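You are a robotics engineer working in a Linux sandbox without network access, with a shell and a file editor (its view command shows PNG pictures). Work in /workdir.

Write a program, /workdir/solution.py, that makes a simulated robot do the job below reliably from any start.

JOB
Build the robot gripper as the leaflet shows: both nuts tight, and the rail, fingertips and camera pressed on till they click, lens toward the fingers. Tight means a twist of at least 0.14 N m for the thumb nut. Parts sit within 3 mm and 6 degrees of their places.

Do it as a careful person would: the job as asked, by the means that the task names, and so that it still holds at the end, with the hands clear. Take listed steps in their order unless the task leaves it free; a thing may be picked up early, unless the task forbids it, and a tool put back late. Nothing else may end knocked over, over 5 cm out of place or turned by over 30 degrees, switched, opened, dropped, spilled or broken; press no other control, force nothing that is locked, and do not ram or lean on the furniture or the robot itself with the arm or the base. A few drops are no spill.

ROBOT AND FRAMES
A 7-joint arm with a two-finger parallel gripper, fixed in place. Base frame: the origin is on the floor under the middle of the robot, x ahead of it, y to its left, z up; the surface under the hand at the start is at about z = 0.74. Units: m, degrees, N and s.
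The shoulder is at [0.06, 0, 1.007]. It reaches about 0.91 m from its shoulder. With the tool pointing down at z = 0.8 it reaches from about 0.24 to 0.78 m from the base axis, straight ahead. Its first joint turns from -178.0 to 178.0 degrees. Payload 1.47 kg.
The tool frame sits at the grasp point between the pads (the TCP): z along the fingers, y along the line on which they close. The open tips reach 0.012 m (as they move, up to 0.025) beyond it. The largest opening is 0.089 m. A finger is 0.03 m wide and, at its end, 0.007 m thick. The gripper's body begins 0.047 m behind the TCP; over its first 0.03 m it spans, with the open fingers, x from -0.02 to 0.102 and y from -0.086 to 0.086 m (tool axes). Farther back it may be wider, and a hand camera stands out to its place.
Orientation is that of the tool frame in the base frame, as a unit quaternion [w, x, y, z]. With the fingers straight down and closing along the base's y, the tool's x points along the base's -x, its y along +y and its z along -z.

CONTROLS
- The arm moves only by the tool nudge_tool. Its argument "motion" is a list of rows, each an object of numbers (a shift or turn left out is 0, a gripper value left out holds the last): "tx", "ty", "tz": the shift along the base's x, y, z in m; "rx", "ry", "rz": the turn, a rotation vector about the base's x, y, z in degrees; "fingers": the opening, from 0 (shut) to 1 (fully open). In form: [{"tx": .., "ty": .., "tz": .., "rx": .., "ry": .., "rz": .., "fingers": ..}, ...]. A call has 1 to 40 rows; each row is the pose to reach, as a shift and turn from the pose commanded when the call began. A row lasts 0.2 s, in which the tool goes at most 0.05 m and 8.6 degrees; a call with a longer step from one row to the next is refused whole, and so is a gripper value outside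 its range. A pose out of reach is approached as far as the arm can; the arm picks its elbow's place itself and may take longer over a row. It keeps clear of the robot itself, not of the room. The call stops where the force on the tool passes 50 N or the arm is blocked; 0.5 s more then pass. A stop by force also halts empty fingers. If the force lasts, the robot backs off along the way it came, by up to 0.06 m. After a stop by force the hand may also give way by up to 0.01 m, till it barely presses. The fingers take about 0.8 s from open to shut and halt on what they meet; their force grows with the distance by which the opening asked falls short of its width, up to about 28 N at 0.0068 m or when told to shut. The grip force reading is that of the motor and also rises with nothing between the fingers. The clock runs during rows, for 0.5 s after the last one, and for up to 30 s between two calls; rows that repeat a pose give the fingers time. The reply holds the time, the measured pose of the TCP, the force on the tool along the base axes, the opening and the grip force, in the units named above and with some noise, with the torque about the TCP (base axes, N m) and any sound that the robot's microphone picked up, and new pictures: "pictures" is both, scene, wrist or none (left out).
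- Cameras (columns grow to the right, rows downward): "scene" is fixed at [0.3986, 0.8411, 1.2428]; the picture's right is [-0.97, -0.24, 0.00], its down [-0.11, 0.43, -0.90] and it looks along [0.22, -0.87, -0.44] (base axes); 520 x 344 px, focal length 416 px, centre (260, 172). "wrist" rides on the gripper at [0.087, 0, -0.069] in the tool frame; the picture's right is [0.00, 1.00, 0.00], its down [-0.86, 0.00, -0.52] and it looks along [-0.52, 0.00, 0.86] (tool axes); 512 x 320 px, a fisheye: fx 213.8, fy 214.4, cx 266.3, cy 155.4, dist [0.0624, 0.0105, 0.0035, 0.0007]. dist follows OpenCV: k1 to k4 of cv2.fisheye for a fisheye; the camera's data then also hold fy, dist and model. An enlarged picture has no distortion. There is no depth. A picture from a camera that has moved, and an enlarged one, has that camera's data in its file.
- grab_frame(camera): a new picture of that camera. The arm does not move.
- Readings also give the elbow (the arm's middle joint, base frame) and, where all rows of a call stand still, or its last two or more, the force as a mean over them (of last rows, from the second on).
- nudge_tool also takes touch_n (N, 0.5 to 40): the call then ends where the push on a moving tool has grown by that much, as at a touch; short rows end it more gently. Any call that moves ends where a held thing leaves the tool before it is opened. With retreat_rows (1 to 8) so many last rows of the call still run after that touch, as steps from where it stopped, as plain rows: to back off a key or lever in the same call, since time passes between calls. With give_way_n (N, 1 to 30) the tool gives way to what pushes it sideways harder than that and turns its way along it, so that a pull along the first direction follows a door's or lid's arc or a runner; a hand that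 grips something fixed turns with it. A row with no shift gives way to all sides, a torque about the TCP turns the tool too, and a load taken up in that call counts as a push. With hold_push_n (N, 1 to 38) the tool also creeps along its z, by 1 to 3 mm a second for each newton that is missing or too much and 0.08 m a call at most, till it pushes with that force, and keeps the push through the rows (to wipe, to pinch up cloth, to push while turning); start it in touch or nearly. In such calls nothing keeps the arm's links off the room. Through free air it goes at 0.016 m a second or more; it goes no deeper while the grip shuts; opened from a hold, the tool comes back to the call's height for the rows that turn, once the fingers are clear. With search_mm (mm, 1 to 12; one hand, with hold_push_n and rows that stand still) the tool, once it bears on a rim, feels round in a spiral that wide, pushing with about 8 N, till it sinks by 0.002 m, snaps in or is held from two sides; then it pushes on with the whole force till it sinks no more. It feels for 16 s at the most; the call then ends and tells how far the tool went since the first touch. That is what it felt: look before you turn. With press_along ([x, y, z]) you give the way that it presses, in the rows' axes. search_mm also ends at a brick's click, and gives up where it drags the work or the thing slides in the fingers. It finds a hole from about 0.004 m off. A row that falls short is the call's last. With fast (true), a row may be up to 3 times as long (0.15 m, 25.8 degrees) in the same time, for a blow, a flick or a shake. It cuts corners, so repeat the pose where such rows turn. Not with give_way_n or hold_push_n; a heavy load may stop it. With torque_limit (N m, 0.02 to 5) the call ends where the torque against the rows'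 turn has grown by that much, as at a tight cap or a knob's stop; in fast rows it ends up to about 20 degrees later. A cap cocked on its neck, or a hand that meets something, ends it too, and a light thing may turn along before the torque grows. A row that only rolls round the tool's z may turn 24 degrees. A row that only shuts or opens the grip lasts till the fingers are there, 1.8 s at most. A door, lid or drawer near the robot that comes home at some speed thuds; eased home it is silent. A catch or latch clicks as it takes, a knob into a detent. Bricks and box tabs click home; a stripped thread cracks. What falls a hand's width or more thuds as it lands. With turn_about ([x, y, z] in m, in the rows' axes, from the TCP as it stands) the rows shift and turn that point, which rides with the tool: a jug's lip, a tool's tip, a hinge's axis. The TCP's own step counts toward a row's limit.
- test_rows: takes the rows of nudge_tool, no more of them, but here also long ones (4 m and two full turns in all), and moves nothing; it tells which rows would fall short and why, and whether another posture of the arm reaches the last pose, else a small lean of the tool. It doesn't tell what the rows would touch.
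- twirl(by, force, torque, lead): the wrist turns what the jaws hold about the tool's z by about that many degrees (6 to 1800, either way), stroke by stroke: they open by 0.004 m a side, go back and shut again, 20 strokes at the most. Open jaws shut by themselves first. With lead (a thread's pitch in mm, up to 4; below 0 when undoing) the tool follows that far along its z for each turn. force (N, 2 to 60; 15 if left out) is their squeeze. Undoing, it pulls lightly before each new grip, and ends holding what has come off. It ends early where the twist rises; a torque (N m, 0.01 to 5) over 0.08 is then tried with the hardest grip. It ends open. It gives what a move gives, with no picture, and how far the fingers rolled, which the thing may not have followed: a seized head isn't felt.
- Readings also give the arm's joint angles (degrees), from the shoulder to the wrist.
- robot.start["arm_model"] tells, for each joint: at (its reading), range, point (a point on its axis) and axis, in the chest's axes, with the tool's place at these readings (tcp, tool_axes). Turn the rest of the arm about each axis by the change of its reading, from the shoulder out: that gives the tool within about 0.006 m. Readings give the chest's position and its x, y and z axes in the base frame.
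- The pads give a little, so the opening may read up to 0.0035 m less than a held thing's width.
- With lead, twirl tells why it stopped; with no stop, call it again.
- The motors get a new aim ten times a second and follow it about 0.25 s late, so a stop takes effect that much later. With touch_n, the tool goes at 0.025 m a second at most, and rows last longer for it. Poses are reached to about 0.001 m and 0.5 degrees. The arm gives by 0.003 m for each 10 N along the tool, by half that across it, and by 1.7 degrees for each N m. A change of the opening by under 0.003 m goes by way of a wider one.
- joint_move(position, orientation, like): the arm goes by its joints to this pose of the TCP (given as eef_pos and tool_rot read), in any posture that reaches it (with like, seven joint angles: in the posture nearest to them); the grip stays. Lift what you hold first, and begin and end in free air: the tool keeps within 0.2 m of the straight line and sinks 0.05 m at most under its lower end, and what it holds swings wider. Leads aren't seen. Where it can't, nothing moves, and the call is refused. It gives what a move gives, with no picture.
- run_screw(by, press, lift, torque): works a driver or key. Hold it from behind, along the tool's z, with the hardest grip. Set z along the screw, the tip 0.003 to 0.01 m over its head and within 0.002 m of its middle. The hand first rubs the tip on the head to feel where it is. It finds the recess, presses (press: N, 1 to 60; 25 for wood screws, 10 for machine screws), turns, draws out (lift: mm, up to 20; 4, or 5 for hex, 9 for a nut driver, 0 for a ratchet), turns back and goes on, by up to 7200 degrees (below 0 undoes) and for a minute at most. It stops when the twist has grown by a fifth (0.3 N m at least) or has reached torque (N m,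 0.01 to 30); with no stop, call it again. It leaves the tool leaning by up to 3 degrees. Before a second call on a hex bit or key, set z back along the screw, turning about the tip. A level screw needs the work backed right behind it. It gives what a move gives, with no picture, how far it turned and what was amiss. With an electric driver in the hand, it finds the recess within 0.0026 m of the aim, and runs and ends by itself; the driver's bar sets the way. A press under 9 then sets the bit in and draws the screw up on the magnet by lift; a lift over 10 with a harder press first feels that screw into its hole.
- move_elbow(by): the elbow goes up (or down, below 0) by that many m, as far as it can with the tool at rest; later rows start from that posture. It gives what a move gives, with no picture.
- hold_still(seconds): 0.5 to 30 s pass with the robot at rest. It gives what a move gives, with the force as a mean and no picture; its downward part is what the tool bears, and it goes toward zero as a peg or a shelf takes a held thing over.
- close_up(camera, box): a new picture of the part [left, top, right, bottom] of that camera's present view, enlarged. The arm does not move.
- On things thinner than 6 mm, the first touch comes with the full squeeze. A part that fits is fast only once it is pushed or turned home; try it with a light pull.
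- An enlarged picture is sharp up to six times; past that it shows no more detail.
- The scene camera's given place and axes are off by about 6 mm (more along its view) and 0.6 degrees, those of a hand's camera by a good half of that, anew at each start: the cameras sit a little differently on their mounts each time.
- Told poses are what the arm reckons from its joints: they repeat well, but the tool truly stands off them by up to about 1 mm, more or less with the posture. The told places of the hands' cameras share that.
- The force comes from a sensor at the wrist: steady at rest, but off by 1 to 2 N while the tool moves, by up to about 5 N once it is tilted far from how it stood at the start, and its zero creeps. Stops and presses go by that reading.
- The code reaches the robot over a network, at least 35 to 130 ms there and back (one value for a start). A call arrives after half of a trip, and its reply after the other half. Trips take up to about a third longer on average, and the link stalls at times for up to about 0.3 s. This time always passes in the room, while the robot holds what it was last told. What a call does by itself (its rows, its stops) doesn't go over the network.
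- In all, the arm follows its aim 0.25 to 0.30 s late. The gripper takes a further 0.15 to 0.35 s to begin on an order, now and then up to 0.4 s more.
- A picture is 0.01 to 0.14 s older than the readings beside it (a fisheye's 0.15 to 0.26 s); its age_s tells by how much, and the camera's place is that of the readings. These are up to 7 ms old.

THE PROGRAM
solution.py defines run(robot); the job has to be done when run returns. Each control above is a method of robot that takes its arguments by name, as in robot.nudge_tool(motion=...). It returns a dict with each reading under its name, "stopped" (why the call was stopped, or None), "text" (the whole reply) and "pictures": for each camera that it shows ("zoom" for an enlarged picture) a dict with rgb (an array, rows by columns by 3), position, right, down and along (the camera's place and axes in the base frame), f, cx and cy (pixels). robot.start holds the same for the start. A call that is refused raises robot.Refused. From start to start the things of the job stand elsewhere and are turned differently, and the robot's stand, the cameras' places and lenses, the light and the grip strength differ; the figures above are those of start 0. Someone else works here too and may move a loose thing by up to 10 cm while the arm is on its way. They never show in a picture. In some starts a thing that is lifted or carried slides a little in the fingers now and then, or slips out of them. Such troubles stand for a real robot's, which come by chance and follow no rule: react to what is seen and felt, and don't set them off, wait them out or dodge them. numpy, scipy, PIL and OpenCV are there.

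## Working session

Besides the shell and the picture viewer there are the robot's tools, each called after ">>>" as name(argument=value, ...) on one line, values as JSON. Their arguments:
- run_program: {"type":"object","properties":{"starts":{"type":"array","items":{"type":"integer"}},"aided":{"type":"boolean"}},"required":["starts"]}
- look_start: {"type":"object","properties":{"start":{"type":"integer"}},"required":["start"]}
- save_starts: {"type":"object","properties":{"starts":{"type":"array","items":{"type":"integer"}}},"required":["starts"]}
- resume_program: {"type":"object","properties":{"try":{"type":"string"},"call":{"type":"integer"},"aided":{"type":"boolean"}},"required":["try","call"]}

Start 0 reads:
t: 0.0
eef_pos: [0.4198, 0.1618, 1.0108]
tool_rot: [0.0, 0.0, 1.0, 0.0]
ft_force: [0.0, 0.0, 0.0]
ft_torque: [0.0, 0.0, 0.0]
finger_gap: 0.0889
grip_force: 0.1
joint angles: [72.0, -22.1, -41.5, 125.7, -15.2, 71.8, -142.5]
elbow: [0.07, -0.0811, 1.2927]
chest position: [-0.0, 0.0001, 1.0071]
chest axes: [[1.0, 0.0004, 0.0], [-0.0004, 1.0, 0.0], [0.0, 0.0, 1.0]]
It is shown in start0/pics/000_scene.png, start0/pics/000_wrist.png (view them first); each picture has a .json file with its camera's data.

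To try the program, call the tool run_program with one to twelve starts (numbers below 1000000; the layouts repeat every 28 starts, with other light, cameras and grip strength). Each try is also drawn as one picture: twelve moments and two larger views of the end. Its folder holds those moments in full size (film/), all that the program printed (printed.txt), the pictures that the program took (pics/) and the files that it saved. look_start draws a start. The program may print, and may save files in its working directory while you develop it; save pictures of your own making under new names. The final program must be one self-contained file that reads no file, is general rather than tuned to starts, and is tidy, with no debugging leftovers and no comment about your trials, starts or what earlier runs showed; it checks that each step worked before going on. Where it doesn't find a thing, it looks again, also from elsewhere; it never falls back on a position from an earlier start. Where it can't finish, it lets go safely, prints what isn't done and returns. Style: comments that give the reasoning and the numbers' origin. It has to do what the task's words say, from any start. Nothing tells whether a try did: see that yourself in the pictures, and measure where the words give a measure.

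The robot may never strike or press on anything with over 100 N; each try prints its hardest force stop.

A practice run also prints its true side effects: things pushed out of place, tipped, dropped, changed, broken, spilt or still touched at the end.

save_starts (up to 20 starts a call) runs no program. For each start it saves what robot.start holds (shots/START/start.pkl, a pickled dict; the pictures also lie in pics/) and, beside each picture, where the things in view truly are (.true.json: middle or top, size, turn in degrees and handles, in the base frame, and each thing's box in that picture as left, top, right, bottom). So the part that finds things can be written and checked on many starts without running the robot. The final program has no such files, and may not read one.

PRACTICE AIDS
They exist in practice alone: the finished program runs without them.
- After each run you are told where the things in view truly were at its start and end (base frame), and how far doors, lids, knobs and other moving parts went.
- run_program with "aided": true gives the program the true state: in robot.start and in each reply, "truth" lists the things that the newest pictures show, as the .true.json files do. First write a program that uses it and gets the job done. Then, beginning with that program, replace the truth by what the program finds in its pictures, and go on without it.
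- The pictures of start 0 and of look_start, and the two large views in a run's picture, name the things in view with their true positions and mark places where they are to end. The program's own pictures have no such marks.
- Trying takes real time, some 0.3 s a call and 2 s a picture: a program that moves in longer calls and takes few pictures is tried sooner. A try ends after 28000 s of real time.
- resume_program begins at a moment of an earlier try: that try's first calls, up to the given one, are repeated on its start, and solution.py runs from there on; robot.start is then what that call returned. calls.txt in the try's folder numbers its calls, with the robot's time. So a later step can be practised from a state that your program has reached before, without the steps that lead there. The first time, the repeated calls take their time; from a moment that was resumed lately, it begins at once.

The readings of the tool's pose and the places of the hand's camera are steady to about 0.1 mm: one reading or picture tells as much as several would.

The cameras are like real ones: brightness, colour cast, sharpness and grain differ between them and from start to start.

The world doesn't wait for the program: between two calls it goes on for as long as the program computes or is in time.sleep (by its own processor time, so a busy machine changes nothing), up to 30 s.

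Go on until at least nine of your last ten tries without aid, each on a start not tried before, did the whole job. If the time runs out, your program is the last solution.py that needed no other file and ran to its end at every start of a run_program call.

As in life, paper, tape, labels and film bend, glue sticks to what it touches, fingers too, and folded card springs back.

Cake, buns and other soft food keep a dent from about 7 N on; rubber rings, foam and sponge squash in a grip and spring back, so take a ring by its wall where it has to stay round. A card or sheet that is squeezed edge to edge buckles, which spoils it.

```bash
cd /workdir; ls -laR . | head -50; cat start0/pics/*.json; nproc; free -g; python3 -c "import cv2, numpy, scipy; print(cv2.__version__, numpy.__version__, scipy.__version__)"; python3 --version; pip list 2>/dev/null
```

```text
.:
total 16
drwxr-xr-x  4 agent agent 4096 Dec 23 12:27 .
drwxr-xr-x 22 root  root  4096 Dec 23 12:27 ..
drwxr-xr-x  2 agent agent 4096 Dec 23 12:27 pics
drwxr-xr-x  3 agent agent 4096 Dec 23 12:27 start0

./pics:
total 8
drwxr-xr-x 2 agent agent 4096 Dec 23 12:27 .
drwxr-xr-x 4 agent agent 4096 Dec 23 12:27 ..

./start0:
total 12
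drwxr-xr-x 3 agent agent 4096 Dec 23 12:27 .
drwxr-xr-x 4 agent agent 4096 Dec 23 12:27 ..
drwxr-xr-x 2 agent agent 4096 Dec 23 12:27 pics

./start0/pics:
total 524
drwxr-xr-x 2 agent agent   4096 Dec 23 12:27 .
drwxr-xr-x 3 agent agent   4096 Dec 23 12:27 ..
-rw-r--r-- 1 agent agent    199 Jan  1  1970 000_scene.json
-rw-r--r-- 1 agent agent 283774 Jan  1  1970 000_scene.png
-rw-r--r-- 1 agent agent    269 Jan  1  1970 000_wrist.json
-rw-r--r-- 1 agent agent 231381 Jan  1  1970 000_wrist.png
{"position": [0.3986, 0.8411, 1.2428], "right": [-0.9708, -0.2397, 0.0], "down": [-0.1051, 0.4256, -0.8988], "along": [0.2154, -0.8726, -0.4384], "f": 416.4, "cx": 260.0, "cy": 172.0, "age_s": 0.114}{"position": [0.3323, 0.1617, 1.0793], "right": [-0.0007, 1.0, 0.0007], "down": [0.8553, 0.0002, 0.5181], "along": [0.5181, 0.001, -0.8553], "f": 213.8, "cx": 266.3, "cy": 155.4, "fy": 214.4, "dist": [0.0624, 0.0105, 0.0035, 0.0007], "model": "fisheye", "age_s": 0.183}2
               total        used        free      shared  buff/cache   available
Mem:               3           0           3           0           0           3
Swap:              0           0           0
4.12.0 2.3.5 1.16.1
Python 3.13.15
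```

View /workdir/start0/pics/000_scene.png

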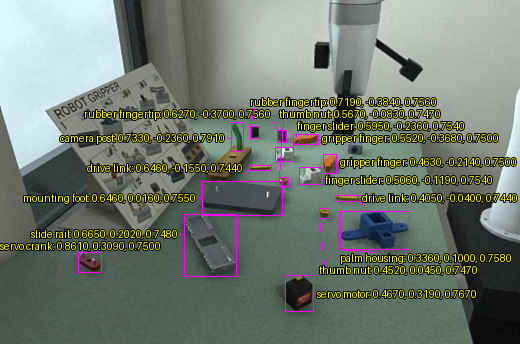

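View /workdir/start0/pics/000_wrist.png

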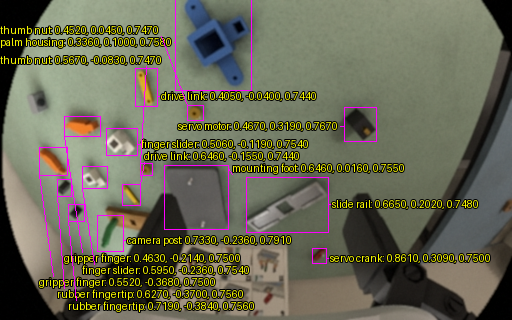

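>>> save_starts(starts=[0,1,2,3,4,5,6,7,8,9,10,11,12,13,14,15,16,17,18,19])

```text
shots/0: start.pkl, pics/000_scene.true.json, pics/000_wrist.true.json
shots/1: start.pkl, pics/000_scene.true.json, pics/000_wrist.true.json
shots/2: start.pkl, pics/000_scene.true.json, pics/000_wrist.true.json
shots/3: start.pkl, pics/000_scene.true.json, pics/000_wrist.true.json
shots/4: start.pkl, pics/000_scene.true.json, pics/000_wrist.true.json
shots/5: start.pkl, pics/000_scene.true.json, pics/000_wrist.true.json
shots/6: start.pkl, pics/000_scene.true.json, pics/000_wrist.true.json
shots/7: start.pkl, pics/000_scene.true.json, pics/000_wrist.true.json
shots/8: start.pkl, pics/000_scene.true.json, pics/000_wrist.true.json
shots/9: start.pkl, pics/000_scene.true.json, pics/000_wrist.true.json
shots/10: start.pkl, pics/000_scene.true.json, pics/000_wrist.true.json
shots/11: start.pkl, pics/000_scene.true.json, pics/000_wrist.true.json
shots/12: start.pkl, pics/000_scene.true.json, pics/000_wrist.true.json
shots/13: start.pkl, pics/000_scene.true.json, pics/000_wrist.true.json
shots/14: start.pkl, pics/000_scene.true.json, pics/000_wrist.true.json
shots/15: start.pkl, pics/000_scene.true.json, pics/000_wrist.true.json
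shots/16: start.pkl, pics/000_scene.true.json, pics/000_wrist.true.json
shots/17: start.pkl, pics/000_scene.true.json, pics/000_wrist.true.json
shots/18: start.pkl, pics/000_scene.true.json, pics/000_wrist.true.json
shots/19: start.pkl, pics/000_scene.true.json, pics/000_wrist.true.json
```

>>> look_start(start=1)

```text
t: 0.0
eef_pos: [0.4832, -0.182, 1.0255]
tool_rot: [0.0, -0.001, 1.0, 0.0]
ft_force: [0.0, 0.0, 0.0]
ft_torque: [0.0, 0.0, 0.0]
finger_gap: 0.0888
grip_force: 0.1
joint angles: [-25.0, -3.4, 1.6, 111.2, 0.1, 72.3, 156.5]
elbow: [0.092, -0.013, 1.303]
chest position: [-0.0001, 0.0, 1.0069]
chest axes: [[1.0, 0.0004, 0.0], [-0.0004, 1.0, 0.0], [0.0, 0.0, 1.0]]
pictures: runs/002_start1/pics/000_scene.png, runs/002_start1/pics/000_wrist.png
```

```bash
cd /workdir; ls -R shots/0; cat shots/0/pics/000_scene.true.json; echo; python3 -c "
import pickle
s=pickle.load(open('shots/0/start.pkl','rb'))
for k,v in s.items():
    if k=='pictures':
        for c,p in v.items(): print(c,{a:(b.shape if hasattr(b,'shape') and a=='rgb' else b) for a,b in p.items()})
    else: print(k,v)
"
```

```text
shots/0:
pics
start.pkl

shots/0/pics:
000_scene.json
000_scene.png
000_scene.true.json
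000_wrist.json
000_wrist.png
000_wrist.true.json
{"time_s": 0.0, "things": [{"name": "mounting foot", "centre": [0.646, 0.016, 0.755], "size": [0.17, 0.11, 0.03], "yaw": 0.0, "tilt": 0, "foot_top_z": [0.74, 0.77], "box": [202, 181, 282, 215]}, {"name": "palm housing", "centre": [0.336, 0.1, 0.758], "size": [0.15, 0.078, 0.036], "yaw": 27.0, "tilt": 0, "foot_top_z": [0.74, 0.776], "box": [340, 211, 409, 249]}, {"name": "servo motor", "centre": [0.467, 0.319, 0.767], "size": [0.028, 0.034, 0.054], "yaw": -43.0, "tilt": 0, "foot_top_z": [0.74, 0.793], "box": [285, 275, 313, 311]}, {"name": "servo crank", "centre": [0.861, 0.309, 0.75], "size": [0.018, 0.054, 0.021], "yaw": 68.0, "tilt": 0, "foot_top_z": [0.74, 0.761], "box": [78, 252, 101, 272]}, {"name": "finger slider", "centre": [0.506, -0.119, 0.754], "size": [0.048, 0.03, 0.028], "yaw": -147.0, "tilt": 0, "foot_top_z": [0.74, 0.768], "box": [299, 167, 321, 184]}, {"name": "drive link", "centre": [0.405, -0.04, 0.744], "size": [0.059, 0.013, 0.008], "yaw": -173.0, "tilt": 0, "foot_top_z": [0.74, 0.748], "box": [335, 195, 361, 201]}, {"name": "gripper finger", "centre": [0.463, -0.214, 0.75], "size": [0.033, 0.02, 0.084], "yaw": 6.0, "tilt": 90, "foot_top_z": [0.74, 0.76], "box": [323, 154, 336, 173]}, {"name": "finger slider", "centre": [0.595, -0.236, 0.754], "size": [0.048, 0.03, 0.028], "yaw": -161.0, "tilt": 0, "foot_top_z": [0.74, 0.768], "box": [275, 147, 293, 161]}, {"name": "drive link", "centre": [0.646, -0.155, 0.744], "size": [0.059, 0.013, 0.008], "yaw": 18.0, "tilt": 0, "foot_top_z": [0.74, 0.748], "box": [249, 165, 271, 170]}, {"name": "gripper finger", "centre": [0.552, -0.368, 0.75], "size": [0.033, 0.02, 0.084], "yaw": 140.0, "tilt": 90, "foot_top_z": [0.74, 0.76], "box": [293, 134, 318, 144]}, {"name":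 "camera post", "centre": [0.733, -0.236, 0.791], "size": [0.016, 0.026, 0.094], "yaw": -95.0, "tilt": 0, "foot_top_z": [0.744, 0.838], "box": [231, 122, 243, 151]}, {"name": "thumb nut", "centre": [0.567, -0.083, 0.747], "size": [0.022, 0.022, 0.014], "yaw": -2.0, "tilt": 0, "foot_top_z": [0.74, 0.754], "box": [279, 177, 288, 186]}, {"name": "thumb nut", "centre": [0.452, 0.045, 0.747], "size": [0.022, 0.022, 0.014], "yaw": -164.0, "tilt": 0, "foot_top_z": [0.74, 0.754], "box": [319, 208, 329, 218]}, {"name": "slide rail", "centre": [0.665, 0.202, 0.748], "size": [0.184, 0.047, 0.016], "yaw": -51.0, "tilt": 0, "foot_top_z": [0.74, 0.756], "box": [184, 214, 236, 276]}, {"name": "rubber fingertip", "centre": [0.627, -0.37, 0.756], "size": [0.018, 0.024, 0.032], "yaw": 49.0, "tilt": 0, "foot_top_z": [0.74, 0.772], "box": [277, 130, 286, 142]}, {"name": "rubber fingertip", "centre": [0.719, -0.384, 0.756], "size": [0.018, 0.024, 0.032], "yaw": -53.0, "tilt": 0, "foot_top_z": [0.74, 0.772], "box": [250, 126, 259, 138]}]}
stopped None
text t: 0.0
eef_pos: [0.4198, 0.1618, 1.0108]
tool_rot: [0.0, 0.0, 1.0, 0.0]
ft_force: [0.0, 0.0, 0.0]
ft_torque: [0.0, 0.0, 0.0]
finger_gap: 0.0889
grip_force: 0.1
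joint angles: [72.0, -22.1, -41.5, 125.7, -15.2, 71.8, -142.5]
elbow: [0.07, -0.0811, 1.2927]
chest position: [-0.0, 0.0001, 1.0071]
chest axes: [[1.0, 0.0004, 0.0], [-0.0004, 1.0, 0.0], [0.0, 0.0, 1.0]]
t 0.0
eef_pos [0.4198, 0.1618, 1.0108]
tool_rot [0.0, 0.0, 1.0, 0.0]
ft_force [0.0, 0.0, 0.0]
ft_torque [0.0, 0.0, 0.0]
finger_gap 0.0889
grip_force 0.1
joint angles [72.0, -22.1, -41.5, 125.7, -15.2, 71.8, -142.5]
elbow [0.07, -0.0811, 1.2927]
chest position [-0.0, 0.0001, 1.0071]
chest axes [[1.0, 0.0004, 0.0], [-0.0004, 1.0, 0.0], [0.0, 0.0, 1.0]]
scene {'position': array([0.3986, 0.8411, 1.2428]), 'right': array([-0.9708, -0.2397,  0.    ]), 'down': array([-0.1051,  0.4256, -0.8988]), 'along': array([ 0.2154, -0.8726, -0.4384]), 'f': 416.4, 'cx': 260.0, 'cy': 172.0, 'age_s': 0.114, 'rgb': (344, 520, 3)}
wrist {'position': array([0.3323, 0.1617, 1.0793]), 'right': array([-7.e-04,  1.e+00,  7.e-04]), 'down': array([8.553e-01, 2.000e-04, 5.181e-01]), 'along': array([ 0.5181,  0.001 , -0.8553]), 'f': 213.8, 'cx': 266.3, 'cy': 155.4, 'fy': 214.4, 'dist': array([0.0624, 0.0105, 0.0035, 0.0007]), 'model': 'fisheye', 'age_s': 0.183, 'rgb': (320, 512, 3)}
arm_model {'at': [71.96, -22.09, -41.5, 125.69, -15.19, 71.78, -142.53], 'range': [[-175.0, 175.0], [-116.0, 118.0], [-175.0, 175.0], [-3.0, 181.0], [-175.0, 175.0], [-95.0, 178.0], [-175.0, 175.0]], 'point': [[0.06, 0.0, 0.0], [0.06, 0.0, 0.0], [0.0259, -0.1048, 0.2715], [0.0702, -0.0809, 0.2863], [0.3594, 0.1151, 0.2505], [0.3594, 0.1151, 0.2505], [0.4198, 0.1614, 0.1536]], 'axis': [[0.0, 0.0, 1.0], [-0.9509, 0.3096, 0.0], [-0.1164, -0.3576, 0.9266], [-0.5221, 0.8157, 0.2492], [0.7541, 0.578, -0.3118], [-0.6082, 0.7938, 0.0003], [0.0005, 0.0007, -1.0]], 'slides': [False, False, False, False, False, False, False], 'tcp': [0.4199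, 0.1615, 0.0038], 'tool_axes': [[-1.0, 0.0002, -0.0005], [0.0002, 1.0, 0.0007], [0.0005, 0.0007, -1.0]]}
```

>>> save_starts(starts=[20,21,22,23,24,25,26,27])

```text
shots/20: start.pkl, pics/000_scene.true.json, pics/000_wrist.true.json
shots/21: start.pkl, pics/000_scene.true.json, pics/000_wrist.true.json
shots/22: start.pkl, pics/000_scene.true.json, pics/000_wrist.true.json
shots/23: start.pkl, pics/000_scene.true.json, pics/000_wrist.true.json
shots/24: start.pkl, pics/000_scene.true.json, pics/000_wrist.true.json
shots/25: start.pkl, pics/000_scene.true.json, pics/000_wrist.true.json
shots/26: start.pkl, pics/000_scene.true.json, pics/000_wrist.true.json
shots/27: start.pkl, pics/000_scene.true.json, pics/000_wrist.true.json
```

```bash
cd /workdir; cat > /tmp/m.py <<'E'
import pickle, numpy as np, cv2, json
ims=[];ws=[]
for i in range(28):
    s=pickle.load(open(f'shots/{i}/start.pkl','rb'))
    a=s['pictures']['scene']['rgb'][:,:,::-1].copy(); cv2.putText(a,str(i),(5,20),0,0.7,(0,0,255),2); ims.append(cv2.resize(a,(520,344)))
    a=s['pictures']['wrist']['rgb'][:,:,::-1].copy(); cv2.putText(a,str(i),(5,20),0,0.7,(0,0,255),2); ws.append(a)
    p=s['pictures']['scene']; w=s['pictures']['wrist']
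    print(i,s['eef_pos'],p['position'],p['along'],p['f'],p['rgb'].shape,w['f'],w['cx'],w['cy'], s['chest position'])
for k in range(3):
    L=ims[k*12:(k+1)*12]; L+= [np.zeros_like(L[0])]*(12-len(L))
    cv2.imwrite(f'/tmp/sc{k}.png',np.vstack([np.hstack(L[j*3:j*3+3]) for j in range(4)]))
    L=ws[k*12:(k+1)*12]; L+= [np.zeros_like(L[0])]*(12-len(L))
    cv2.imwrite(f'/tmp/wr{k}.png',np.vstack([np.hstack(L[j*3:j*3+3]) for j in range(4)]))
E
python3 /tmp/m.py
```

```text
0 [0.4198, 0.1618, 1.0108] [0.3986 0.8411 1.2428] [ 0.2154 -0.8726 -0.4384] 416.4 (344, 520, 3) 213.8 266.3 155.4 [-0.0, 0.0001, 1.0071]
1 [0.4832, -0.182, 1.0255] [0.3089 1.0016 1.1825] [ 0.2224 -0.8868 -0.4051] 433.1 (344, 520, 3) 213.8 266.3 155.4 [-0.0001, 0.0, 1.0069]
2 [0.4138, -0.1386, 1.0785] [0.2216 0.8674 1.1579] [ 0.3747 -0.8568 -0.3542] 459.0 (344, 520, 3) 213.8 266.3 155.4 [0.0001, -0.0002, 1.007]
3 [0.3317, 0.3142, 0.9869] [0.4121 0.9665 1.0735] [ 0.1388 -0.9569 -0.2551] 465.0 (344, 520, 3) 213.8 266.3 155.4 [-0.0001, 0.0, 1.0072]
4 [0.4765, -0.1935, 1.0506] [-0.0025  1.1681  1.1801] [ 0.4474 -0.8596 -0.2471] 472.6 (344, 520, 3) 213.8 266.3 155.4 [-0.0, -0.0001, 1.0071]
5 [0.4804, -0.1992, 1.0584] [-0.1256  1.1175  1.2328] [ 0.4856 -0.8241 -0.2916] 472.6 (344, 520, 3) 213.8 266.3 155.4 [0.0001, 0.0, 1.0069]
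6 [0.2715, 0.3851, 0.9835] [-0.4029  0.637   1.2617] [ 0.8722 -0.2186 -0.4376] 472.6 (344, 520, 3) 213.8 266.3 155.4 [0.0002, -0.0, 1.007]
7 [0.3861, 0.2554, 1.0645] [0.1937 0.7837 1.243 ] [ 0.3161 -0.8293 -0.4608] 468.6 (344, 520, 3) 213.8 266.3 155.4 [-0.0, 0.0001, 1.0071]
8 [0.3938, -0.244, 1.0487] [-0.0333  0.7894  1.2512] [ 0.5634 -0.7135 -0.4165] 472.6 (344, 520, 3) 213.8 266.3 155.4 [0.0001, 0.0001, 1.007]
9 [0.382, 0.0892, 1.0852] [0.0257 0.7269 1.1114] [ 0.6204 -0.7397 -0.2607] 472.6 (344, 520, 3) 213.8 266.3 155.4 [0.0, -0.0001, 1.007]
10 [0.4419, 0.0476, 1.0252] [0.2933 0.9723 1.1743] [ 0.1845 -0.9147 -0.3596] 472.6 (344, 520, 3) 213.8 266.3 155.4 [-0.0001, 0.0, 1.007]
11 [0.455, -0.0852, 1.0853] [-0.0503  1.0645  1.3455] [ 0.4766 -0.7771 -0.411 ] 472.6 (344, 520, 3) 213.8 266.3 155.4 [0.0002, -0.0002, 1.0069]
12 [0.3998, 0.3543, 1.0551] [0.111  0.7714 1.2095] [ 0.5141 -0.7521 -0.4124] 472.6 (344, 520, 3) 213.8 266.3 155.4 [0.0001, 0.0001, 1.007]
13 [0.3235, 0.2523, 0.9866] [-0.2353  1.3173  1.4547] [ 0.4806 -0.7974 -0.3649] 472.6 (344, 520, 3) 213.8 266.3 155.4 [-0.0, -0.0001, 1.0069]
14 [0.3161, 0.2938, 1.0268] [0.2811 0.9356 1.0667] [ 0.3219 -0.914  -0.2469] 472.2 (344, 520, 3) 213.8 266.3 155.4 [0.0, 0.0, 1.007]
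15 [0.4849, 0.2233, 0.9904] [0.1703 0.7666 1.2122] [ 0.4408 -0.7981 -0.4108] 465.9 (344, 520, 3) 213.8 266.3 155.4 [0.0, -0.0001, 1.0071]
16 [0.3842, 0.1754, 1.0764] [-0.0304  0.9922  1.1672] [ 0.4759 -0.8405 -0.2589] 472.6 (344, 520, 3) 213.8 266.3 155.4 [0.0, 0.0001, 1.0068]
17 [0.4015, 0.2026, 1.0774] [-0.1149  1.0216  1.2423] [ 0.5899 -0.7426 -0.317 ] 472.6 (344, 520, 3) 213.8 266.3 155.4 [0.0001, 0.0002, 1.0069]
18 [0.4138, 0.3375, 1.0598] [0.182  0.8302 1.2081] [ 0.3613 -0.8258 -0.433 ] 472.6 (344, 520, 3) 213.8 266.3 155.4 [0.0001, 0.0, 1.0069]
19 [0.3745, 0.3724, 1.0282] [-0.1883  1.1181  1.1742] [ 0.58   -0.7737 -0.255 ] 472.6 (344, 520, 3) 213.8 266.3 155.4 [0.0, -0.0, 1.0069]
20 [0.4132, 0.1022, 1.0225] [-0.0672  1.052   1.2357] [ 0.5345 -0.7888 -0.3034] 472.6 (344, 520, 3) 213.8 266.3 155.4 [-0.0002, 0.0001, 1.0069]
21 [0.4622, -0.0318, 0.996] [0.3911 0.7739 1.226 ] [ 0.1274 -0.8901 -0.4377] 431.5 (344, 520, 3) 213.8 266.3 155.4 [0.0001, 0.0001, 1.007]
22 [0.3912, 0.1368, 1.0894] [0.0837 0.8672 1.1233] [ 0.4614 -0.8358 -0.2975] 472.6 (344, 520, 3) 213.8 266.3 155.4 [-0.0002, 0.0002, 1.0071]
23 [0.4402, 0.1425, 1.0265] [0.1047 0.932  1.2   ] [ 0.4617 -0.8251 -0.3257] 472.6 (344, 520, 3) 213.8 266.3 155.4 [-0.0, -0.0002, 1.007]
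24 [0.3314, 0.3185, 1.0502] [-0.3043  1.1379  1.3472] [ 0.6779 -0.6258 -0.3857] 472.6 (344, 520, 3) 213.8 266.3 155.4 [-0.0, 0.0001, 1.0073]
25 [0.4708, -0.0049, 1.0331] [0.111  0.8357 1.1601] [ 0.4457 -0.8432 -0.3007] 472.3 (344, 520, 3) 213.8 266.3 155.4 [0.0, 0.0002, 1.0072]
26 [0.1627, -0.3221, 0.9948] [0.0904 0.5772 1.091 ] [ 0.5636 -0.7902 -0.2408] 472.6 (344, 520, 3) 213.8 266.3 155.4 [0.0, -0.0, 1.0069]
27 [0.403, -0.2988, 1.0443] [-0.1214  0.6698  1.1328] [ 0.7167 -0.6366 -0.2848] 472.6 (344, 520, 3) 213.8 266.3 155.4 [0.0001, -0.0001, 1.0069]
```

View /tmp/sc0.png

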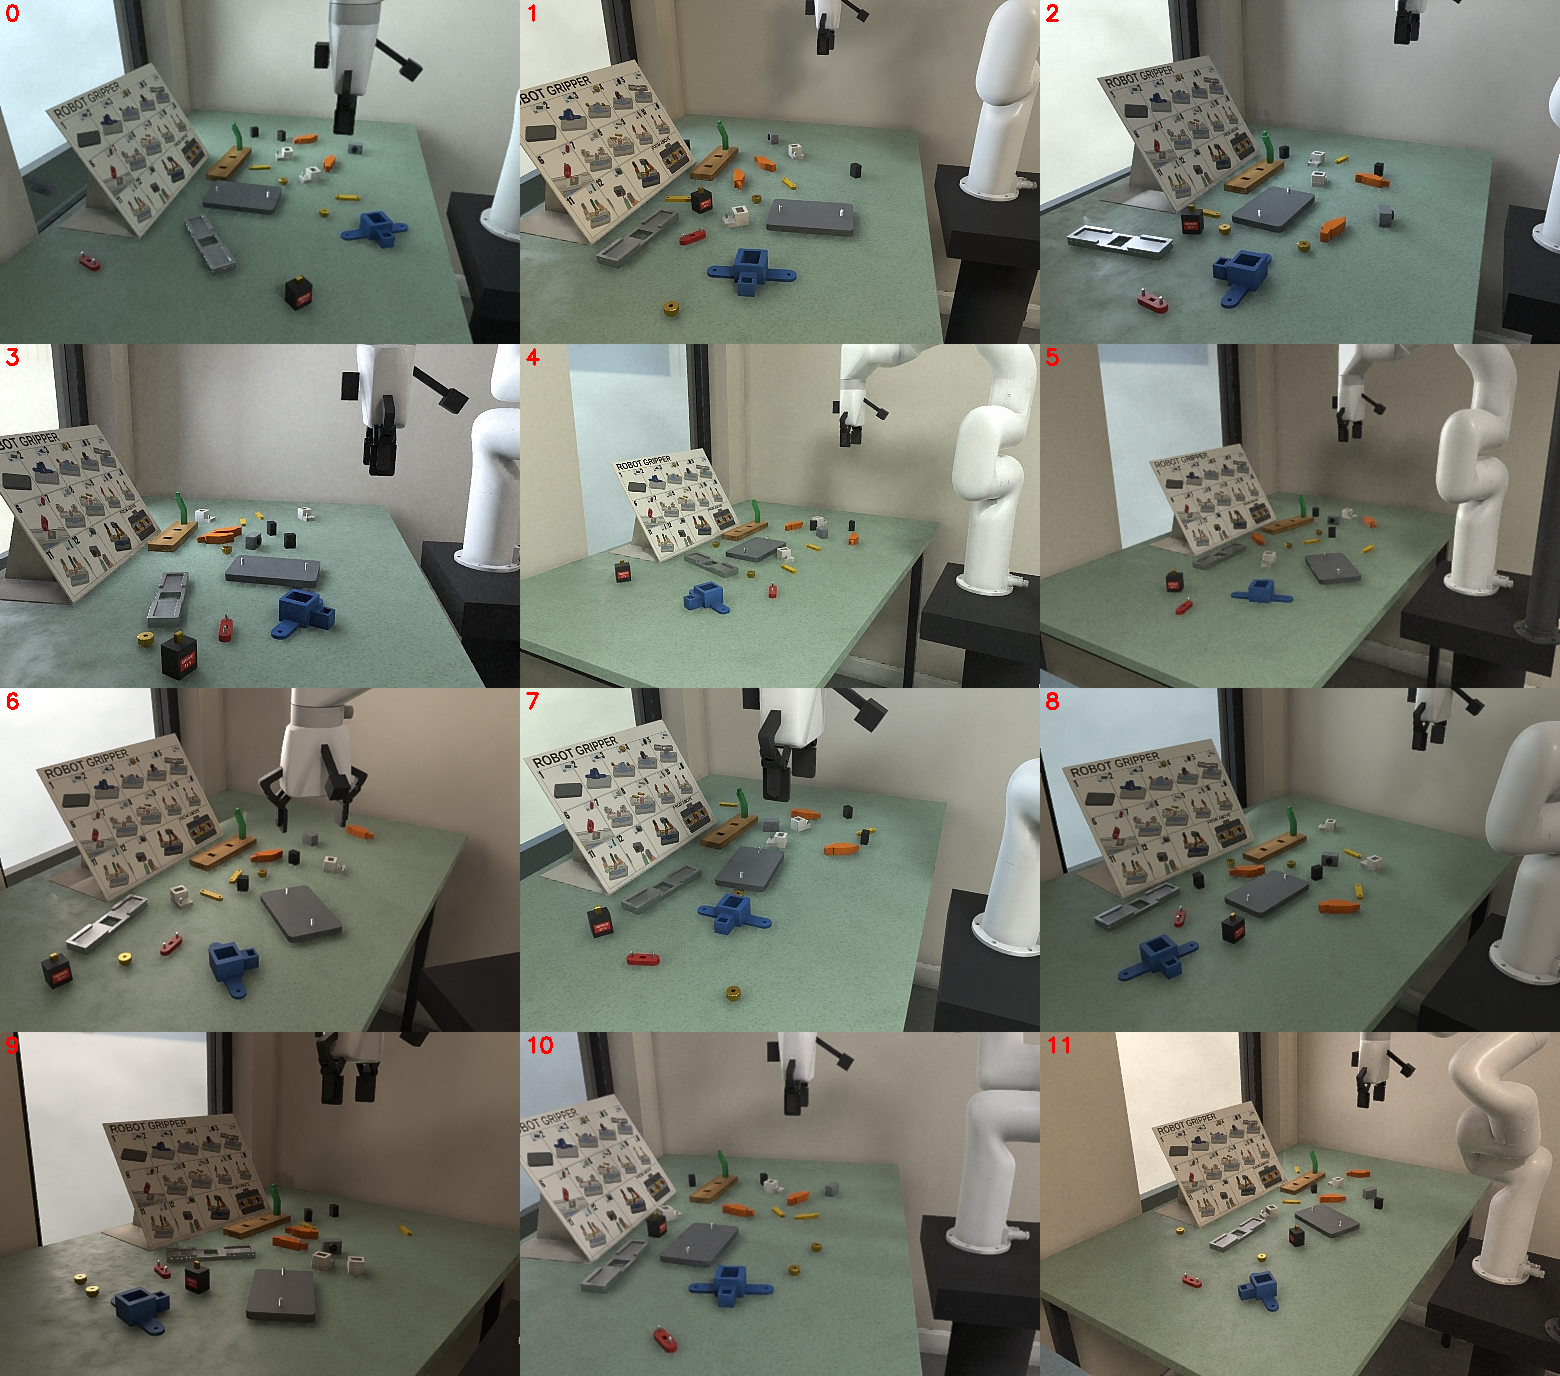

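```bash
cd /workdir; cat > /tmp/t.py <<'E'
import json,glob,collections,numpy as np
D=collections.defaultdict(list)
for i in range(28):
    th={}
    for c in ('scene','wrist'):
        for t in json.load(open(f'shots/{i}/pics/000_{c}.true.json'))['things']:
            th[(t['name'],tuple(t['centre']))]=t
    print(i,len(th), [ (k[0],k[1],t['yaw']) for k,t in th.items() if k[0] in('mounting foot','camera post')])
    for k,t in th.items(): D[k[0]].append(t)
for k,L in D.items():
    c=np.array([t['centre'] for t in L]); r=np.hypot(c[:,0],c[:,1])
    print(k,len(L),set(tuple(t['size']) for t in L),set(t['tilt'] for t in L),set(tuple(t['foot_top_z']) for t in L),c.min(0),c.max(0),r.min().round(3),r.max().round(3), set(kk for t in L for kk in t))
E
python3 /tmp/t.py
cat > solution.py <<'E'
import numpy as np, cv2, os
from scipy.spatial.transform import Rotation as Rot
def R_of(q): return Rot.from_quat([q[1],q[2],q[3],q[0]]).as_matrix()
def q_of(R):
    q=Rot.from_matrix(R).as_quat(); return [q[3],q[0],q[1],q[2]]
def run(robot):
    print(os.getcwd(), os.listdir('.'), os.path.exists('/workdir/shots'))
    r=robot.close_up(camera='scene',box=[30,50,230,250]); print(r['text'])
    R=Rot.from_euler('y',-25,degrees=True).as_matrix()@np.diag([-1,1,-1.])
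    r=robot.joint_move(position=[0.70,0.05,0.98],orientation=q_of(R)); print(r['text'])
    r=robot.grab_frame(camera='wrist'); print(r['text'])
    r=robot.close_up(camera='wrist',box=[150,40,380,230]); print(r['text'])
    print({k:v for k,v in r['pictures']['zoom'].items() if k!='rgb'}, r['pictures']['zoom']['rgb'].shape)
E
```

```text
0 16 [('mounting foot', (0.646, 0.016, 0.755), 0.0), ('camera post', (0.733, -0.236, 0.791), -95.0)]
1 16 [('mounting foot', (0.438, 0.243, 0.755), -174.0), ('camera post', (0.742, -0.06, 0.791), -90.0)]
2 16 [('mounting foot', (0.606, 0.104, 0.755), -92.0), ('camera post', (0.738, -0.121, 0.791), -91.0)]
3 16 [('mounting foot', (0.492, 0.137, 0.755), -4.0), ('camera post', (0.759, -0.135, 0.791), -91.0)]
4 16 [('mounting foot', (0.672, 0.034, 0.755), -92.0), ('camera post', (0.812, -0.198, 0.791), -91.0)]
5 16 [('mounting foot', (0.397, 0.084, 0.755), -47.0), ('camera post', (0.691, -0.264, 0.791), -104.0)]
6 16 [('mounting foot', (0.371, 0.365, 0.755), 6.0), ('camera post', (0.744, 0.407, 0.791), -49.0)]
7 16 [('mounting foot', (0.584, -0.05, 0.755), -84.0), ('camera post', (0.721, -0.296, 0.791), -95.0)]
8 16 [('mounting foot', (0.575, 0.105, 0.755), -90.0), ('camera post', (0.732, -0.174, 0.791), -90.0)]
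9 16 [('mounting foot', (0.469, 0.126, 0.755), 125.0), ('camera post', (0.758, -0.224, 0.791), -90.0)]
10 16 [('mounting foot', (0.626, 0.135, 0.755), 87.0), ('camera post', (0.713, -0.283, 0.791), -96.0)]
11 16 [('mounting foot', (0.533, 0.001, 0.755), -20.0), ('camera post', (0.751, -0.292, 0.791), -91.0)]
12 16 [('mounting foot', (0.657, -0.005, 0.755), -4.0), ('camera post', (0.742, -0.26, 0.791), -90.0)]
13 16 [('mounting foot', (0.572, 0.06, 0.755), 89.0), ('camera post', (0.717, -0.278, 0.791), -90.0)]
14 16 [('mounting foot', (0.514, 0.034, 0.755), -180.0), ('camera post', (0.714, -0.273, 0.791), -98.0)]
15 16 [('mounting foot', (0.484, -0.01, 0.755), 179.0), ('camera post', (0.808, -0.314, 0.791), -89.0)]
16 16 [('mounting foot', (0.62, -0.158, 0.755), -95.0), ('camera post', (0.756, -0.344, 0.791), -90.0)]
17 16 [('mounting foot', (0.581, 0.07, 0.755), -94.0), ('camera post', (0.754, -0.203, 0.791), -88.0)]
18 16 [('mounting foot', (0.473, -0.09, 0.755), 139.0), ('camera post', (0.792, -0.31, 0.791), -90.0)]
19 16 [('mounting foot', (0.491, 0.124, 0.755), -167.0), ('camera post', (0.742, -0.16, 0.791), -90.0)]
20 16 [('mounting foot', (0.526, -0.001, 0.755), 85.0), ('camera post', (0.832, -0.33, 0.791), -78.0)]
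21 16 [('mounting foot', (0.575, -0.095, 0.755), -90.0), ('camera post', (0.74, -0.347, 0.791), -90.0)]
22 16 [('mounting foot', (0.575, 0.005, 0.755), -90.0), ('camera post', (0.723, -0.262, 0.791), -81.0)]
23 16 [('mounting foot', (0.575, 0.055, 0.755), -90.0), ('camera post', (0.728, -0.241, 0.791), -93.0)]
24 16 [('mounting foot', (0.575, 0.305, 0.755), -90.0), ('camera post', (0.733, 0.022, 0.791), -66.0)]
25 16 [('mounting foot', (0.422, -0.028, 0.755), 91.0), ('camera post', (0.747, -0.296, 0.791), -93.0)]
26 16 [('mounting foot', (0.625, -0.245, 0.755), -90.0), ('camera post', (0.757, -0.508, 0.791), -95.0)]
27 16 [('mounting foot', (0.462, 0.088, 0.755), -35.0), ('camera post', (0.683, -0.202, 0.791), -81.0)]
mounting foot 28 {(0.17, 0.11, 0.03)} {0} {(0.74, 0.77)} [ 0.371 -0.245  0.755] [0.672 0.365 0.755] 0.406 0.673 {'name', 'yaw', 'size', 'centre', 'foot_top_z', 'box', 'tilt'}
palm housing 28 {(0.15, 0.078, 0.036)} {0} {(0.74, 0.776)} [ 0.241 -0.16   0.758] [0.689 0.589 0.758] 0.351 0.796 {'name', 'yaw', 'size', 'centre', 'foot_top_z', 'box', 'tilt'}
servo motor 28 {(0.028, 0.034, 0.054)} {0} {(0.74, 0.793)} [ 0.276 -0.114  0.767] [0.851 0.805 0.767] 0.461 0.932 {'name', 'yaw', 'size', 'centre', 'foot_top_z', 'box', 'tilt'}
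servo crank 28 {(0.018, 0.054, 0.021)} {0} {(0.74, 0.761)} [0.324 0.038 0.75 ] [0.861 0.621 0.75 ] 0.539 0.915 {'name', 'yaw', 'size', 'centre', 'foot_top_z', 'box', 'tilt'}
finger slider 56 {(0.048, 0.03, 0.028)} {0} {(0.74, 0.768)} [ 0.343 -0.507  0.754] [0.805 0.588 0.754] 0.416 0.84 {'name', 'yaw', 'size', 'centre', 'foot_top_z', 'box', 'tilt'}
drive link 56 {(0.059, 0.013, 0.008)} {0} {(0.74, 0.748)} [ 0.373 -0.538  0.744] [0.857 0.524 0.744] 0.387 0.906 {'name', 'yaw', 'size', 'centre', 'foot_top_z', 'box', 'tilt'}
gripper finger 56 {(0.033, 0.02, 0.084)} {90} {(0.74, 0.76)} [ 0.381 -0.563  0.75 ] [0.81  0.365 0.75 ] 0.412 0.849 {'name', 'yaw', 'size', 'centre', 'foot_top_z', 'box', 'tilt'}
camera post 28 {(0.016, 0.026, 0.094)} {0} {(0.744, 0.838)} [ 0.683 -0.508  0.791] [0.832 0.407 0.791] 0.712 0.912 {'name', 'yaw', 'size', 'centre', 'foot_top_z', 'box', 'tilt'}
thumb nut 55 {(0.022, 0.022, 0.014)} {0} {(0.74, 0.754)} [ 0.298 -0.233  0.747] [0.834 0.7   0.747] 0.404 0.9 {'name', 'yaw', 'size', 'centre', 'foot_top_z', 'box', 'tilt'}
slide rail 28 {(0.184, 0.047, 0.016)} {0} {(0.74, 0.756)} [ 0.423 -0.038  0.748] [0.854 0.729 0.748] 0.633 0.903 {'name', 'yaw', 'size', 'centre', 'foot_top_z', 'box', 'tilt'}
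rubber fingertip 55 {(0.018, 0.024, 0.032)} {0} {(0.74, 0.772)} [ 0.369 -0.639  0.756] [0.857 0.452 0.756] 0.369 0.859 {'name', 'yaw', 'size', 'centre', 'foot_top_z', 'box', 'tilt'}
wrist camera 2 {(0.042, 0.03, 0.03)} {0} {(0.74, 0.77)} [ 0.451 -0.357  0.755] [ 0.638 -0.113  0.755] 0.575 0.648 {'name', 'yaw', 'size', 'centre', 'foot_top_z', 'box', 'tilt'}
```

>>> run_program(starts=[0], aided=true)

```text
start 0: the program ran to its end; ended at 3 s after 4 calls; force stops 0; side effects: none; picture: runs/004_start0/film.png
truly, at the start (base frame, m): mounting foot middle [0.646, 0.016, 0.755], turned 0.0 degrees; palm housing middle [0.336, 0.1, 0.758], turned 27.0 degrees; servo motor middle [0.467, 0.319, 0.767], turned -43.0 degrees; servo crank middle [0.861, 0.309, 0.75], turned 68.0 degrees; finger slider middle [0.506, -0.119, 0.754], turned -147.0 degrees; drive link middle [0.405, -0.04, 0.744], turned -173.0 degrees; gripper finger middle [0.463, -0.214, 0.75], turned 6.0 degrees; finger slider middle [0.595, -0.236, 0.754], turned -161.0 degrees; drive link middle [0.646, -0.155, 0.744], turned 18.0 degrees; gripper finger middle [0.552, -0.368, 0.75], turned 140.0 degrees; camera post middle [0.733, -0.236, 0.791], turned -95.0 degrees; thumb nut middle [0.567, -0.083, 0.747], turned -2.0 degrees; thumb nut middle [0.452, 0.045, 0.747], turned -164.0 degrees; slide rail middle [0.665, 0.202, 0.748], turned -51.0 degrees; rubber fingertip middle [0.627, -0.37, 0.756], turned 49.0 degrees; rubber fingertip middle [0.719, -0.384, 0.756], turned -53.0 degrees
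truly, at the end (base frame, m): mounting foot middle [0.646, 0.016, 0.755], turned 0.0 degrees; palm housing middle [0.336, 0.1, 0.758], turned 27.0 degrees; servo motor middle [0.467, 0.319, 0.767], turned -43.0 degrees; servo crank middle [0.861, 0.309, 0.75], turned 68.0 degrees; finger slider middle [0.506, -0.119, 0.754], turned -147.0 degrees; drive link middle [0.405, -0.04, 0.744], turned -173.0 degrees; gripper finger middle [0.463, -0.214, 0.75], turned 6.0 degrees; finger slider middle [0.595, -0.236, 0.754], turned -161.0 degrees; drive link middle [0.646, -0.155, 0.744], turned 18.0 degrees; gripper finger middle [0.552, -0.368, 0.75], turned 140.0 degrees; camera post middle [0.733, -0.236, 0.791], turned -95.0 degrees; thumb nut middle [0.567, -0.083, 0.747], turned -2.0 degrees; thumb nut middle [0.452, 0.045, 0.747], turned -164.0 degrees; slide rail middle [0.665, 0.202, 0.748], turned -51.0 degrees; rubber fingertip middle [0.627, -0.37, 0.756], turned 49.0 degrees; rubber fingertip middle [0.719, -0.384, 0.756], turned -53.0 degrees
/workdir/runs/004_start0 ['.link', 'solution.py', 'printed.txt', 'pics'] True
1.72 times; it has an f, cx and cy of its own
t: 3.0
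eef_pos: [0.6999, 0.0504, 0.9804]
tool_rot: [0.216, 0.001, 0.976, -0.001]
ft_force: [0.5, 0.5, -0.1]
ft_torque: [-0.12, 0.08, -0.02]
finger_gap: 0.0889
grip_force: 0.0
joint angles: [-35.5, 22.6, 46.2, 101.9, -29.5, 39.7, -155.9]
elbow: [0.201, -0.0541, 1.2628]
chest position: [-0.0, 0.0001, 1.0071]
chest axes: [[1.0, -0.0001, 0.0], [0.0001, 1.0, 0.0], [0.0, 0.0, 1.0]]
taken
1.88 times; it has an f, cx and cy of its own
{'position': array([0.5909, 0.0508, 1.0055]), 'right': array([ 0.0033,  1.    , -0.0025]), 'down': array([5.565e-01, 3.000e-04, 8.309e-01]), 'along': array([ 0.8308, -0.0042, -0.5565]), 'f': 401.9, 'cx': 259.3, 'cy': 305.4, 'age_s': 0.186} (512, 512, 3)
```

```bash
cd /workdir; ls -la runs/004_start0 runs/004_start0/*/; cat runs/004_start0/calls.txt
```

```text
runs/004_start0:
total 988
drwxr-xr-x 4 agent agent   4096 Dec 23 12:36 .
drwxr-xr-x 4 agent agent   4096 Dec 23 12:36 ..
-rw-r--r-- 1 agent agent     72 Jan  1  1970 calls.txt
drwxr-xr-x 2 agent agent   4096 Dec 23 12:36 film
-rw-r--r-- 1 agent agent 980125 Jan  1  1970 film.png
drwxr-xr-x 2 agent agent   4096 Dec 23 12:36 pics
-rw-r--r-- 1 agent agent    809 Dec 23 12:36 printed.txt
-rw-r--r-- 1 agent agent    794 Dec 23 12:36 solution.py

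runs/004_start0/film/:
total 3224
drwxr-xr-x 2 agent agent   4096 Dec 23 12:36 .
drwxr-xr-x 4 agent agent   4096 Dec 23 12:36 ..
-rw-r--r-- 1 agent agent 271500 Jan  1  1970 00_0s.png
-rw-r--r-- 1 agent agent 271500 Jan  1  1970 01_0s.png
-rw-r--r-- 1 agent agent 271500 Jan  1  1970 02_0s.png
-rw-r--r-- 1 agent agent 271500 Jan  1  1970 03_0s.png
-rw-r--r-- 1 agent agent 271500 Jan  1  1970 04_0s.png
-rw-r--r-- 1 agent agent 271500 Jan  1  1970 05_0s.png
-rw-r--r-- 1 agent agent 274303 Jan  1  1970 06_3s.png
-rw-r--r-- 1 agent agent 274303 Jan  1  1970 07_3s.png
-rw-r--r-- 1 agent agent 274303 Jan  1  1970 08_3s.png
-rw-r--r-- 1 agent agent 274303 Jan  1  1970 09_3s.png
-rw-r--r-- 1 agent agent 274303 Jan  1  1970 10_3s.png
-rw-r--r-- 1 agent agent 274303 Jan  1  1970 11_3s.png

runs/004_start0/pics/:
total 1300
drwxr-xr-x 2 agent agent   4096 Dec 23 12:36 .
drwxr-xr-x 4 agent agent   4096 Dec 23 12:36 ..
-rw-r--r-- 1 agent agent    199 Jan  1  1970 000_scene.json
-rw-r--r-- 1 agent agent 270704 Jan  1  1970 000_scene.png
-rw-r--r-- 1 agent agent    269 Jan  1  1970 000_wrist.json
-rw-r--r-- 1 agent agent 207423 Jan  1  1970 000_wrist.png
-rw-r--r-- 1 agent agent    199 Jan  1  1970 001_zoom.json
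-rw-r--r-- 1 agent agent 281071 Jan  1  1970 001_zoom.png
-rw-r--r-- 1 agent agent    270 Jan  1  1970 003_wrist.json
-rw-r--r-- 1 agent agent 209320 Jan  1  1970 003_wrist.png
-rw-r--r-- 1 agent agent    196 Jan  1  1970 004_zoom.json
-rw-r--r-- 1 agent agent 320120 Jan  1  1970 004_zoom.png
1 0.1 s close_up
2 3.0 s joint_move
3 3.1 s grab_frame
4 3.2 s close_up
```

View /workdir/runs/004_start0/pics/003_wrist.png

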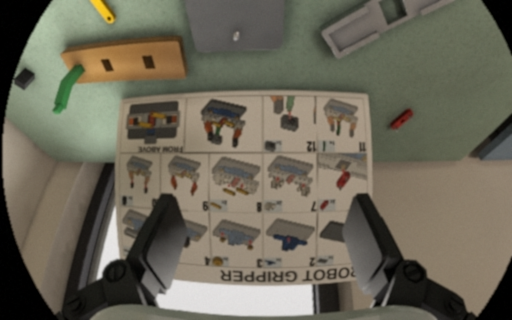

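View /workdir/runs/004_start0/pics/004_zoom.png

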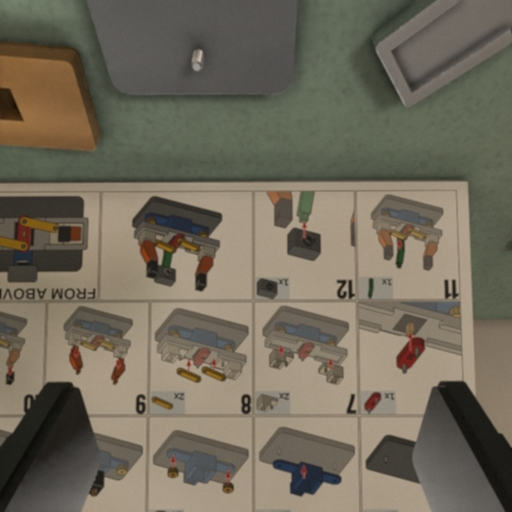

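View /workdir/runs/004_start0/film.png

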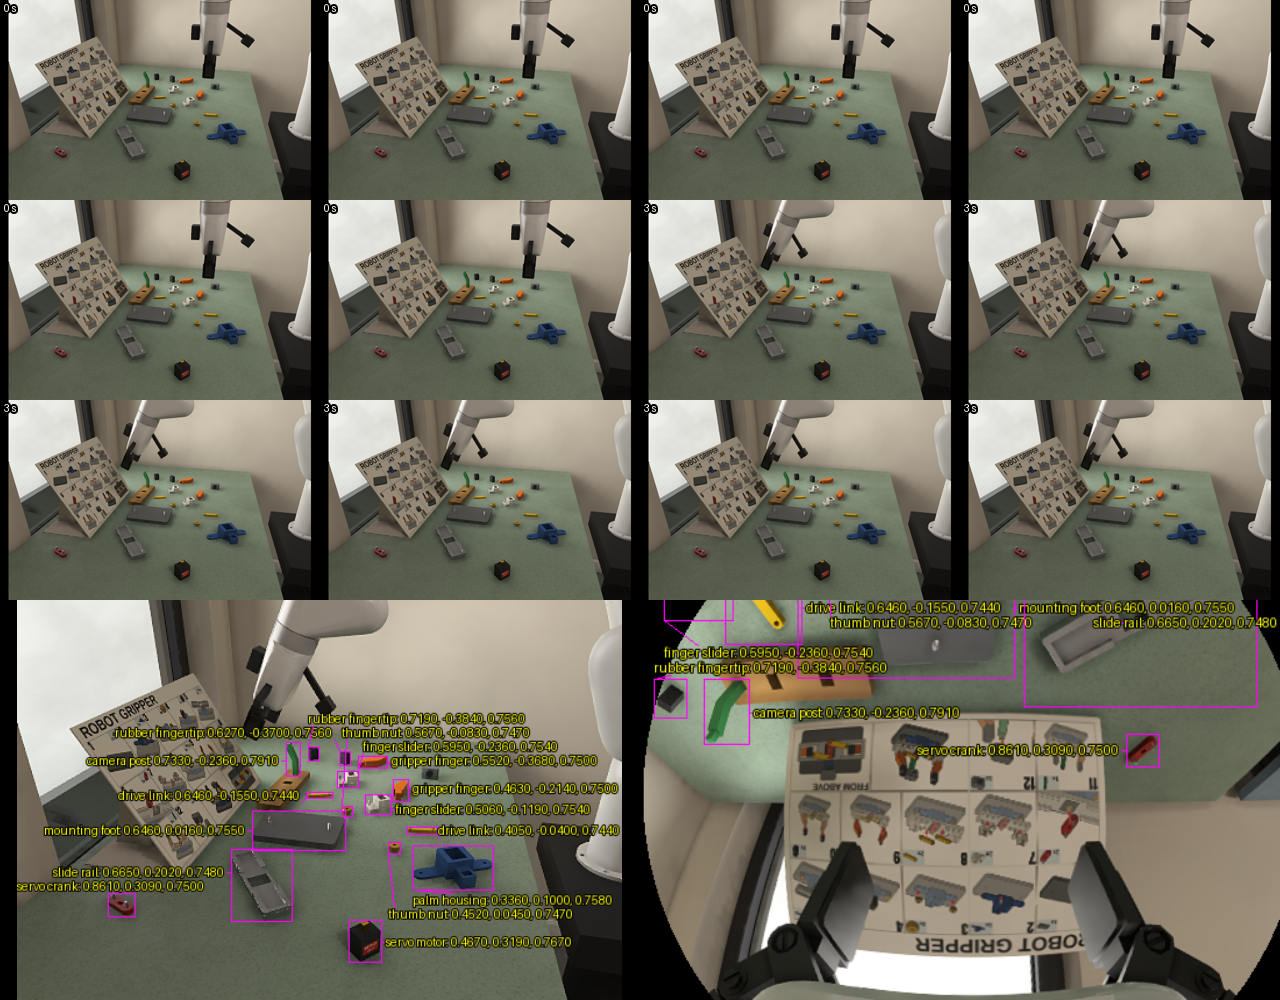

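```bash
cd /workdir; cat > solution.py <<'E'
import numpy as np, cv2, os
from scipy.spatial.transform import Rotation as Rot
def R_of(q): return Rot.from_quat([q[1],q[2],q[3],q[0]]).as_matrix()
def q_of(R):
    q=Rot.from_matrix(R).as_quat(); return [q[3],q[0],q[1],q[2]]
def run(robot):
    R=Rot.from_euler('y',-50,degrees=True).as_matrix()@np.diag([-1,1,-1.])
    r=robot.joint_move(position=[0.78,0.04,1.04],orientation=q_of(R)); print(r['text'])
    r=robot.grab_frame(camera='wrist'); print(r['text'])
    for y in (0,55,110,165):
      for x in range(110,400,58):
        r=robot.close_up(camera='wrist',box=[x,y,x+75,y+75])
E
```

```text
(no output)
```

>>> run_program(starts=[0], aided=true)

```text
start 0: the program ran to its end; ended at 5 s after 22 calls; force stops 0; side effects: none; picture: runs/005_start0/film.png
truly, at the start (base frame, m): mounting foot middle [0.646, 0.016, 0.755], turned 0.0 degrees; palm housing middle [0.336, 0.1, 0.758], turned 27.0 degrees; servo motor middle [0.467, 0.319, 0.767], turned -43.0 degrees; servo crank middle [0.861, 0.309, 0.75], turned 68.0 degrees; finger slider middle [0.506, -0.119, 0.754], turned -147.0 degrees; drive link middle [0.405, -0.04, 0.744], turned -173.0 degrees; gripper finger middle [0.463, -0.214, 0.75], turned 6.0 degrees; finger slider middle [0.595, -0.236, 0.754], turned -161.0 degrees; drive link middle [0.646, -0.155, 0.744], turned 18.0 degrees; gripper finger middle [0.552, -0.368, 0.75], turned 140.0 degrees; camera post middle [0.733, -0.236, 0.791], turned -95.0 degrees; thumb nut middle [0.567, -0.083, 0.747], turned -2.0 degrees; thumb nut middle [0.452, 0.045, 0.747], turned -164.0 degrees; slide rail middle [0.665, 0.202, 0.748], turned -51.0 degrees; rubber fingertip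 middle [0.627, -0.37, 0.756], turned 49.0 degrees; rubber fingertip middle [0.719, -0.384, 0.756], turned -53.0 degrees
truly, at the end (base frame, m): mounting foot middle [0.646, 0.016, 0.755], turned 0.0 degrees; palm housing middle [0.336, 0.1, 0.758], turned 27.0 degrees; servo motor middle [0.467, 0.319, 0.767], turned -43.0 degrees; servo crank middle [0.861, 0.309, 0.75], turned 68.0 degrees; finger slider middle [0.506, -0.119, 0.754], turned -147.0 degrees; drive link middle [0.405, -0.04, 0.744], turned -173.0 degrees; gripper finger middle [0.463, -0.214, 0.75], turned 6.0 degrees; finger slider middle [0.595, -0.236, 0.754], turned -161.0 degrees; drive link middle [0.646, -0.155, 0.744], turned 18.0 degrees; gripper finger middle [0.552, -0.368, 0.75], turned 140.0 degrees; camera post middle [0.733, -0.236, 0.791], turned -95.0 degrees; thumb nut middle [0.567, -0.083, 0.747], turned -2.0 degrees; thumb nut middle [0.452, 0.045, 0.747], turned -164.0 degrees; slide rail middle [0.665, 0.202, 0.748], turned -51.0 degrees; rubber fingertip middle [0.627, -0.37, 0.756], turned 49.0 degrees; rubber fingertip middle [0.719, -0.384, 0.756], turned -53.0 degrees
t: 2.7
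eef_pos: [0.7799, 0.0403, 1.0402]
tool_rot: [0.422, 0.0, 0.907, 0.0]
ft_force: [0.7, 1.0, -0.4]
ft_torque: [-0.18, 0.09, -0.1]
finger_gap: 0.0889
grip_force: 0.0
joint angles: [-23.4, 24.1, 28.1, 98.6, -45.3, 12.9, -142.2]
elbow: [0.218, -0.0421, 1.2558]
chest position: [-0.0, 0.0001, 1.0071]
chest axes: [[1.0, -0.0001, 0.0], [0.0001, 1.0, 0.0], [0.0, 0.0, 1.0]]
taken
```

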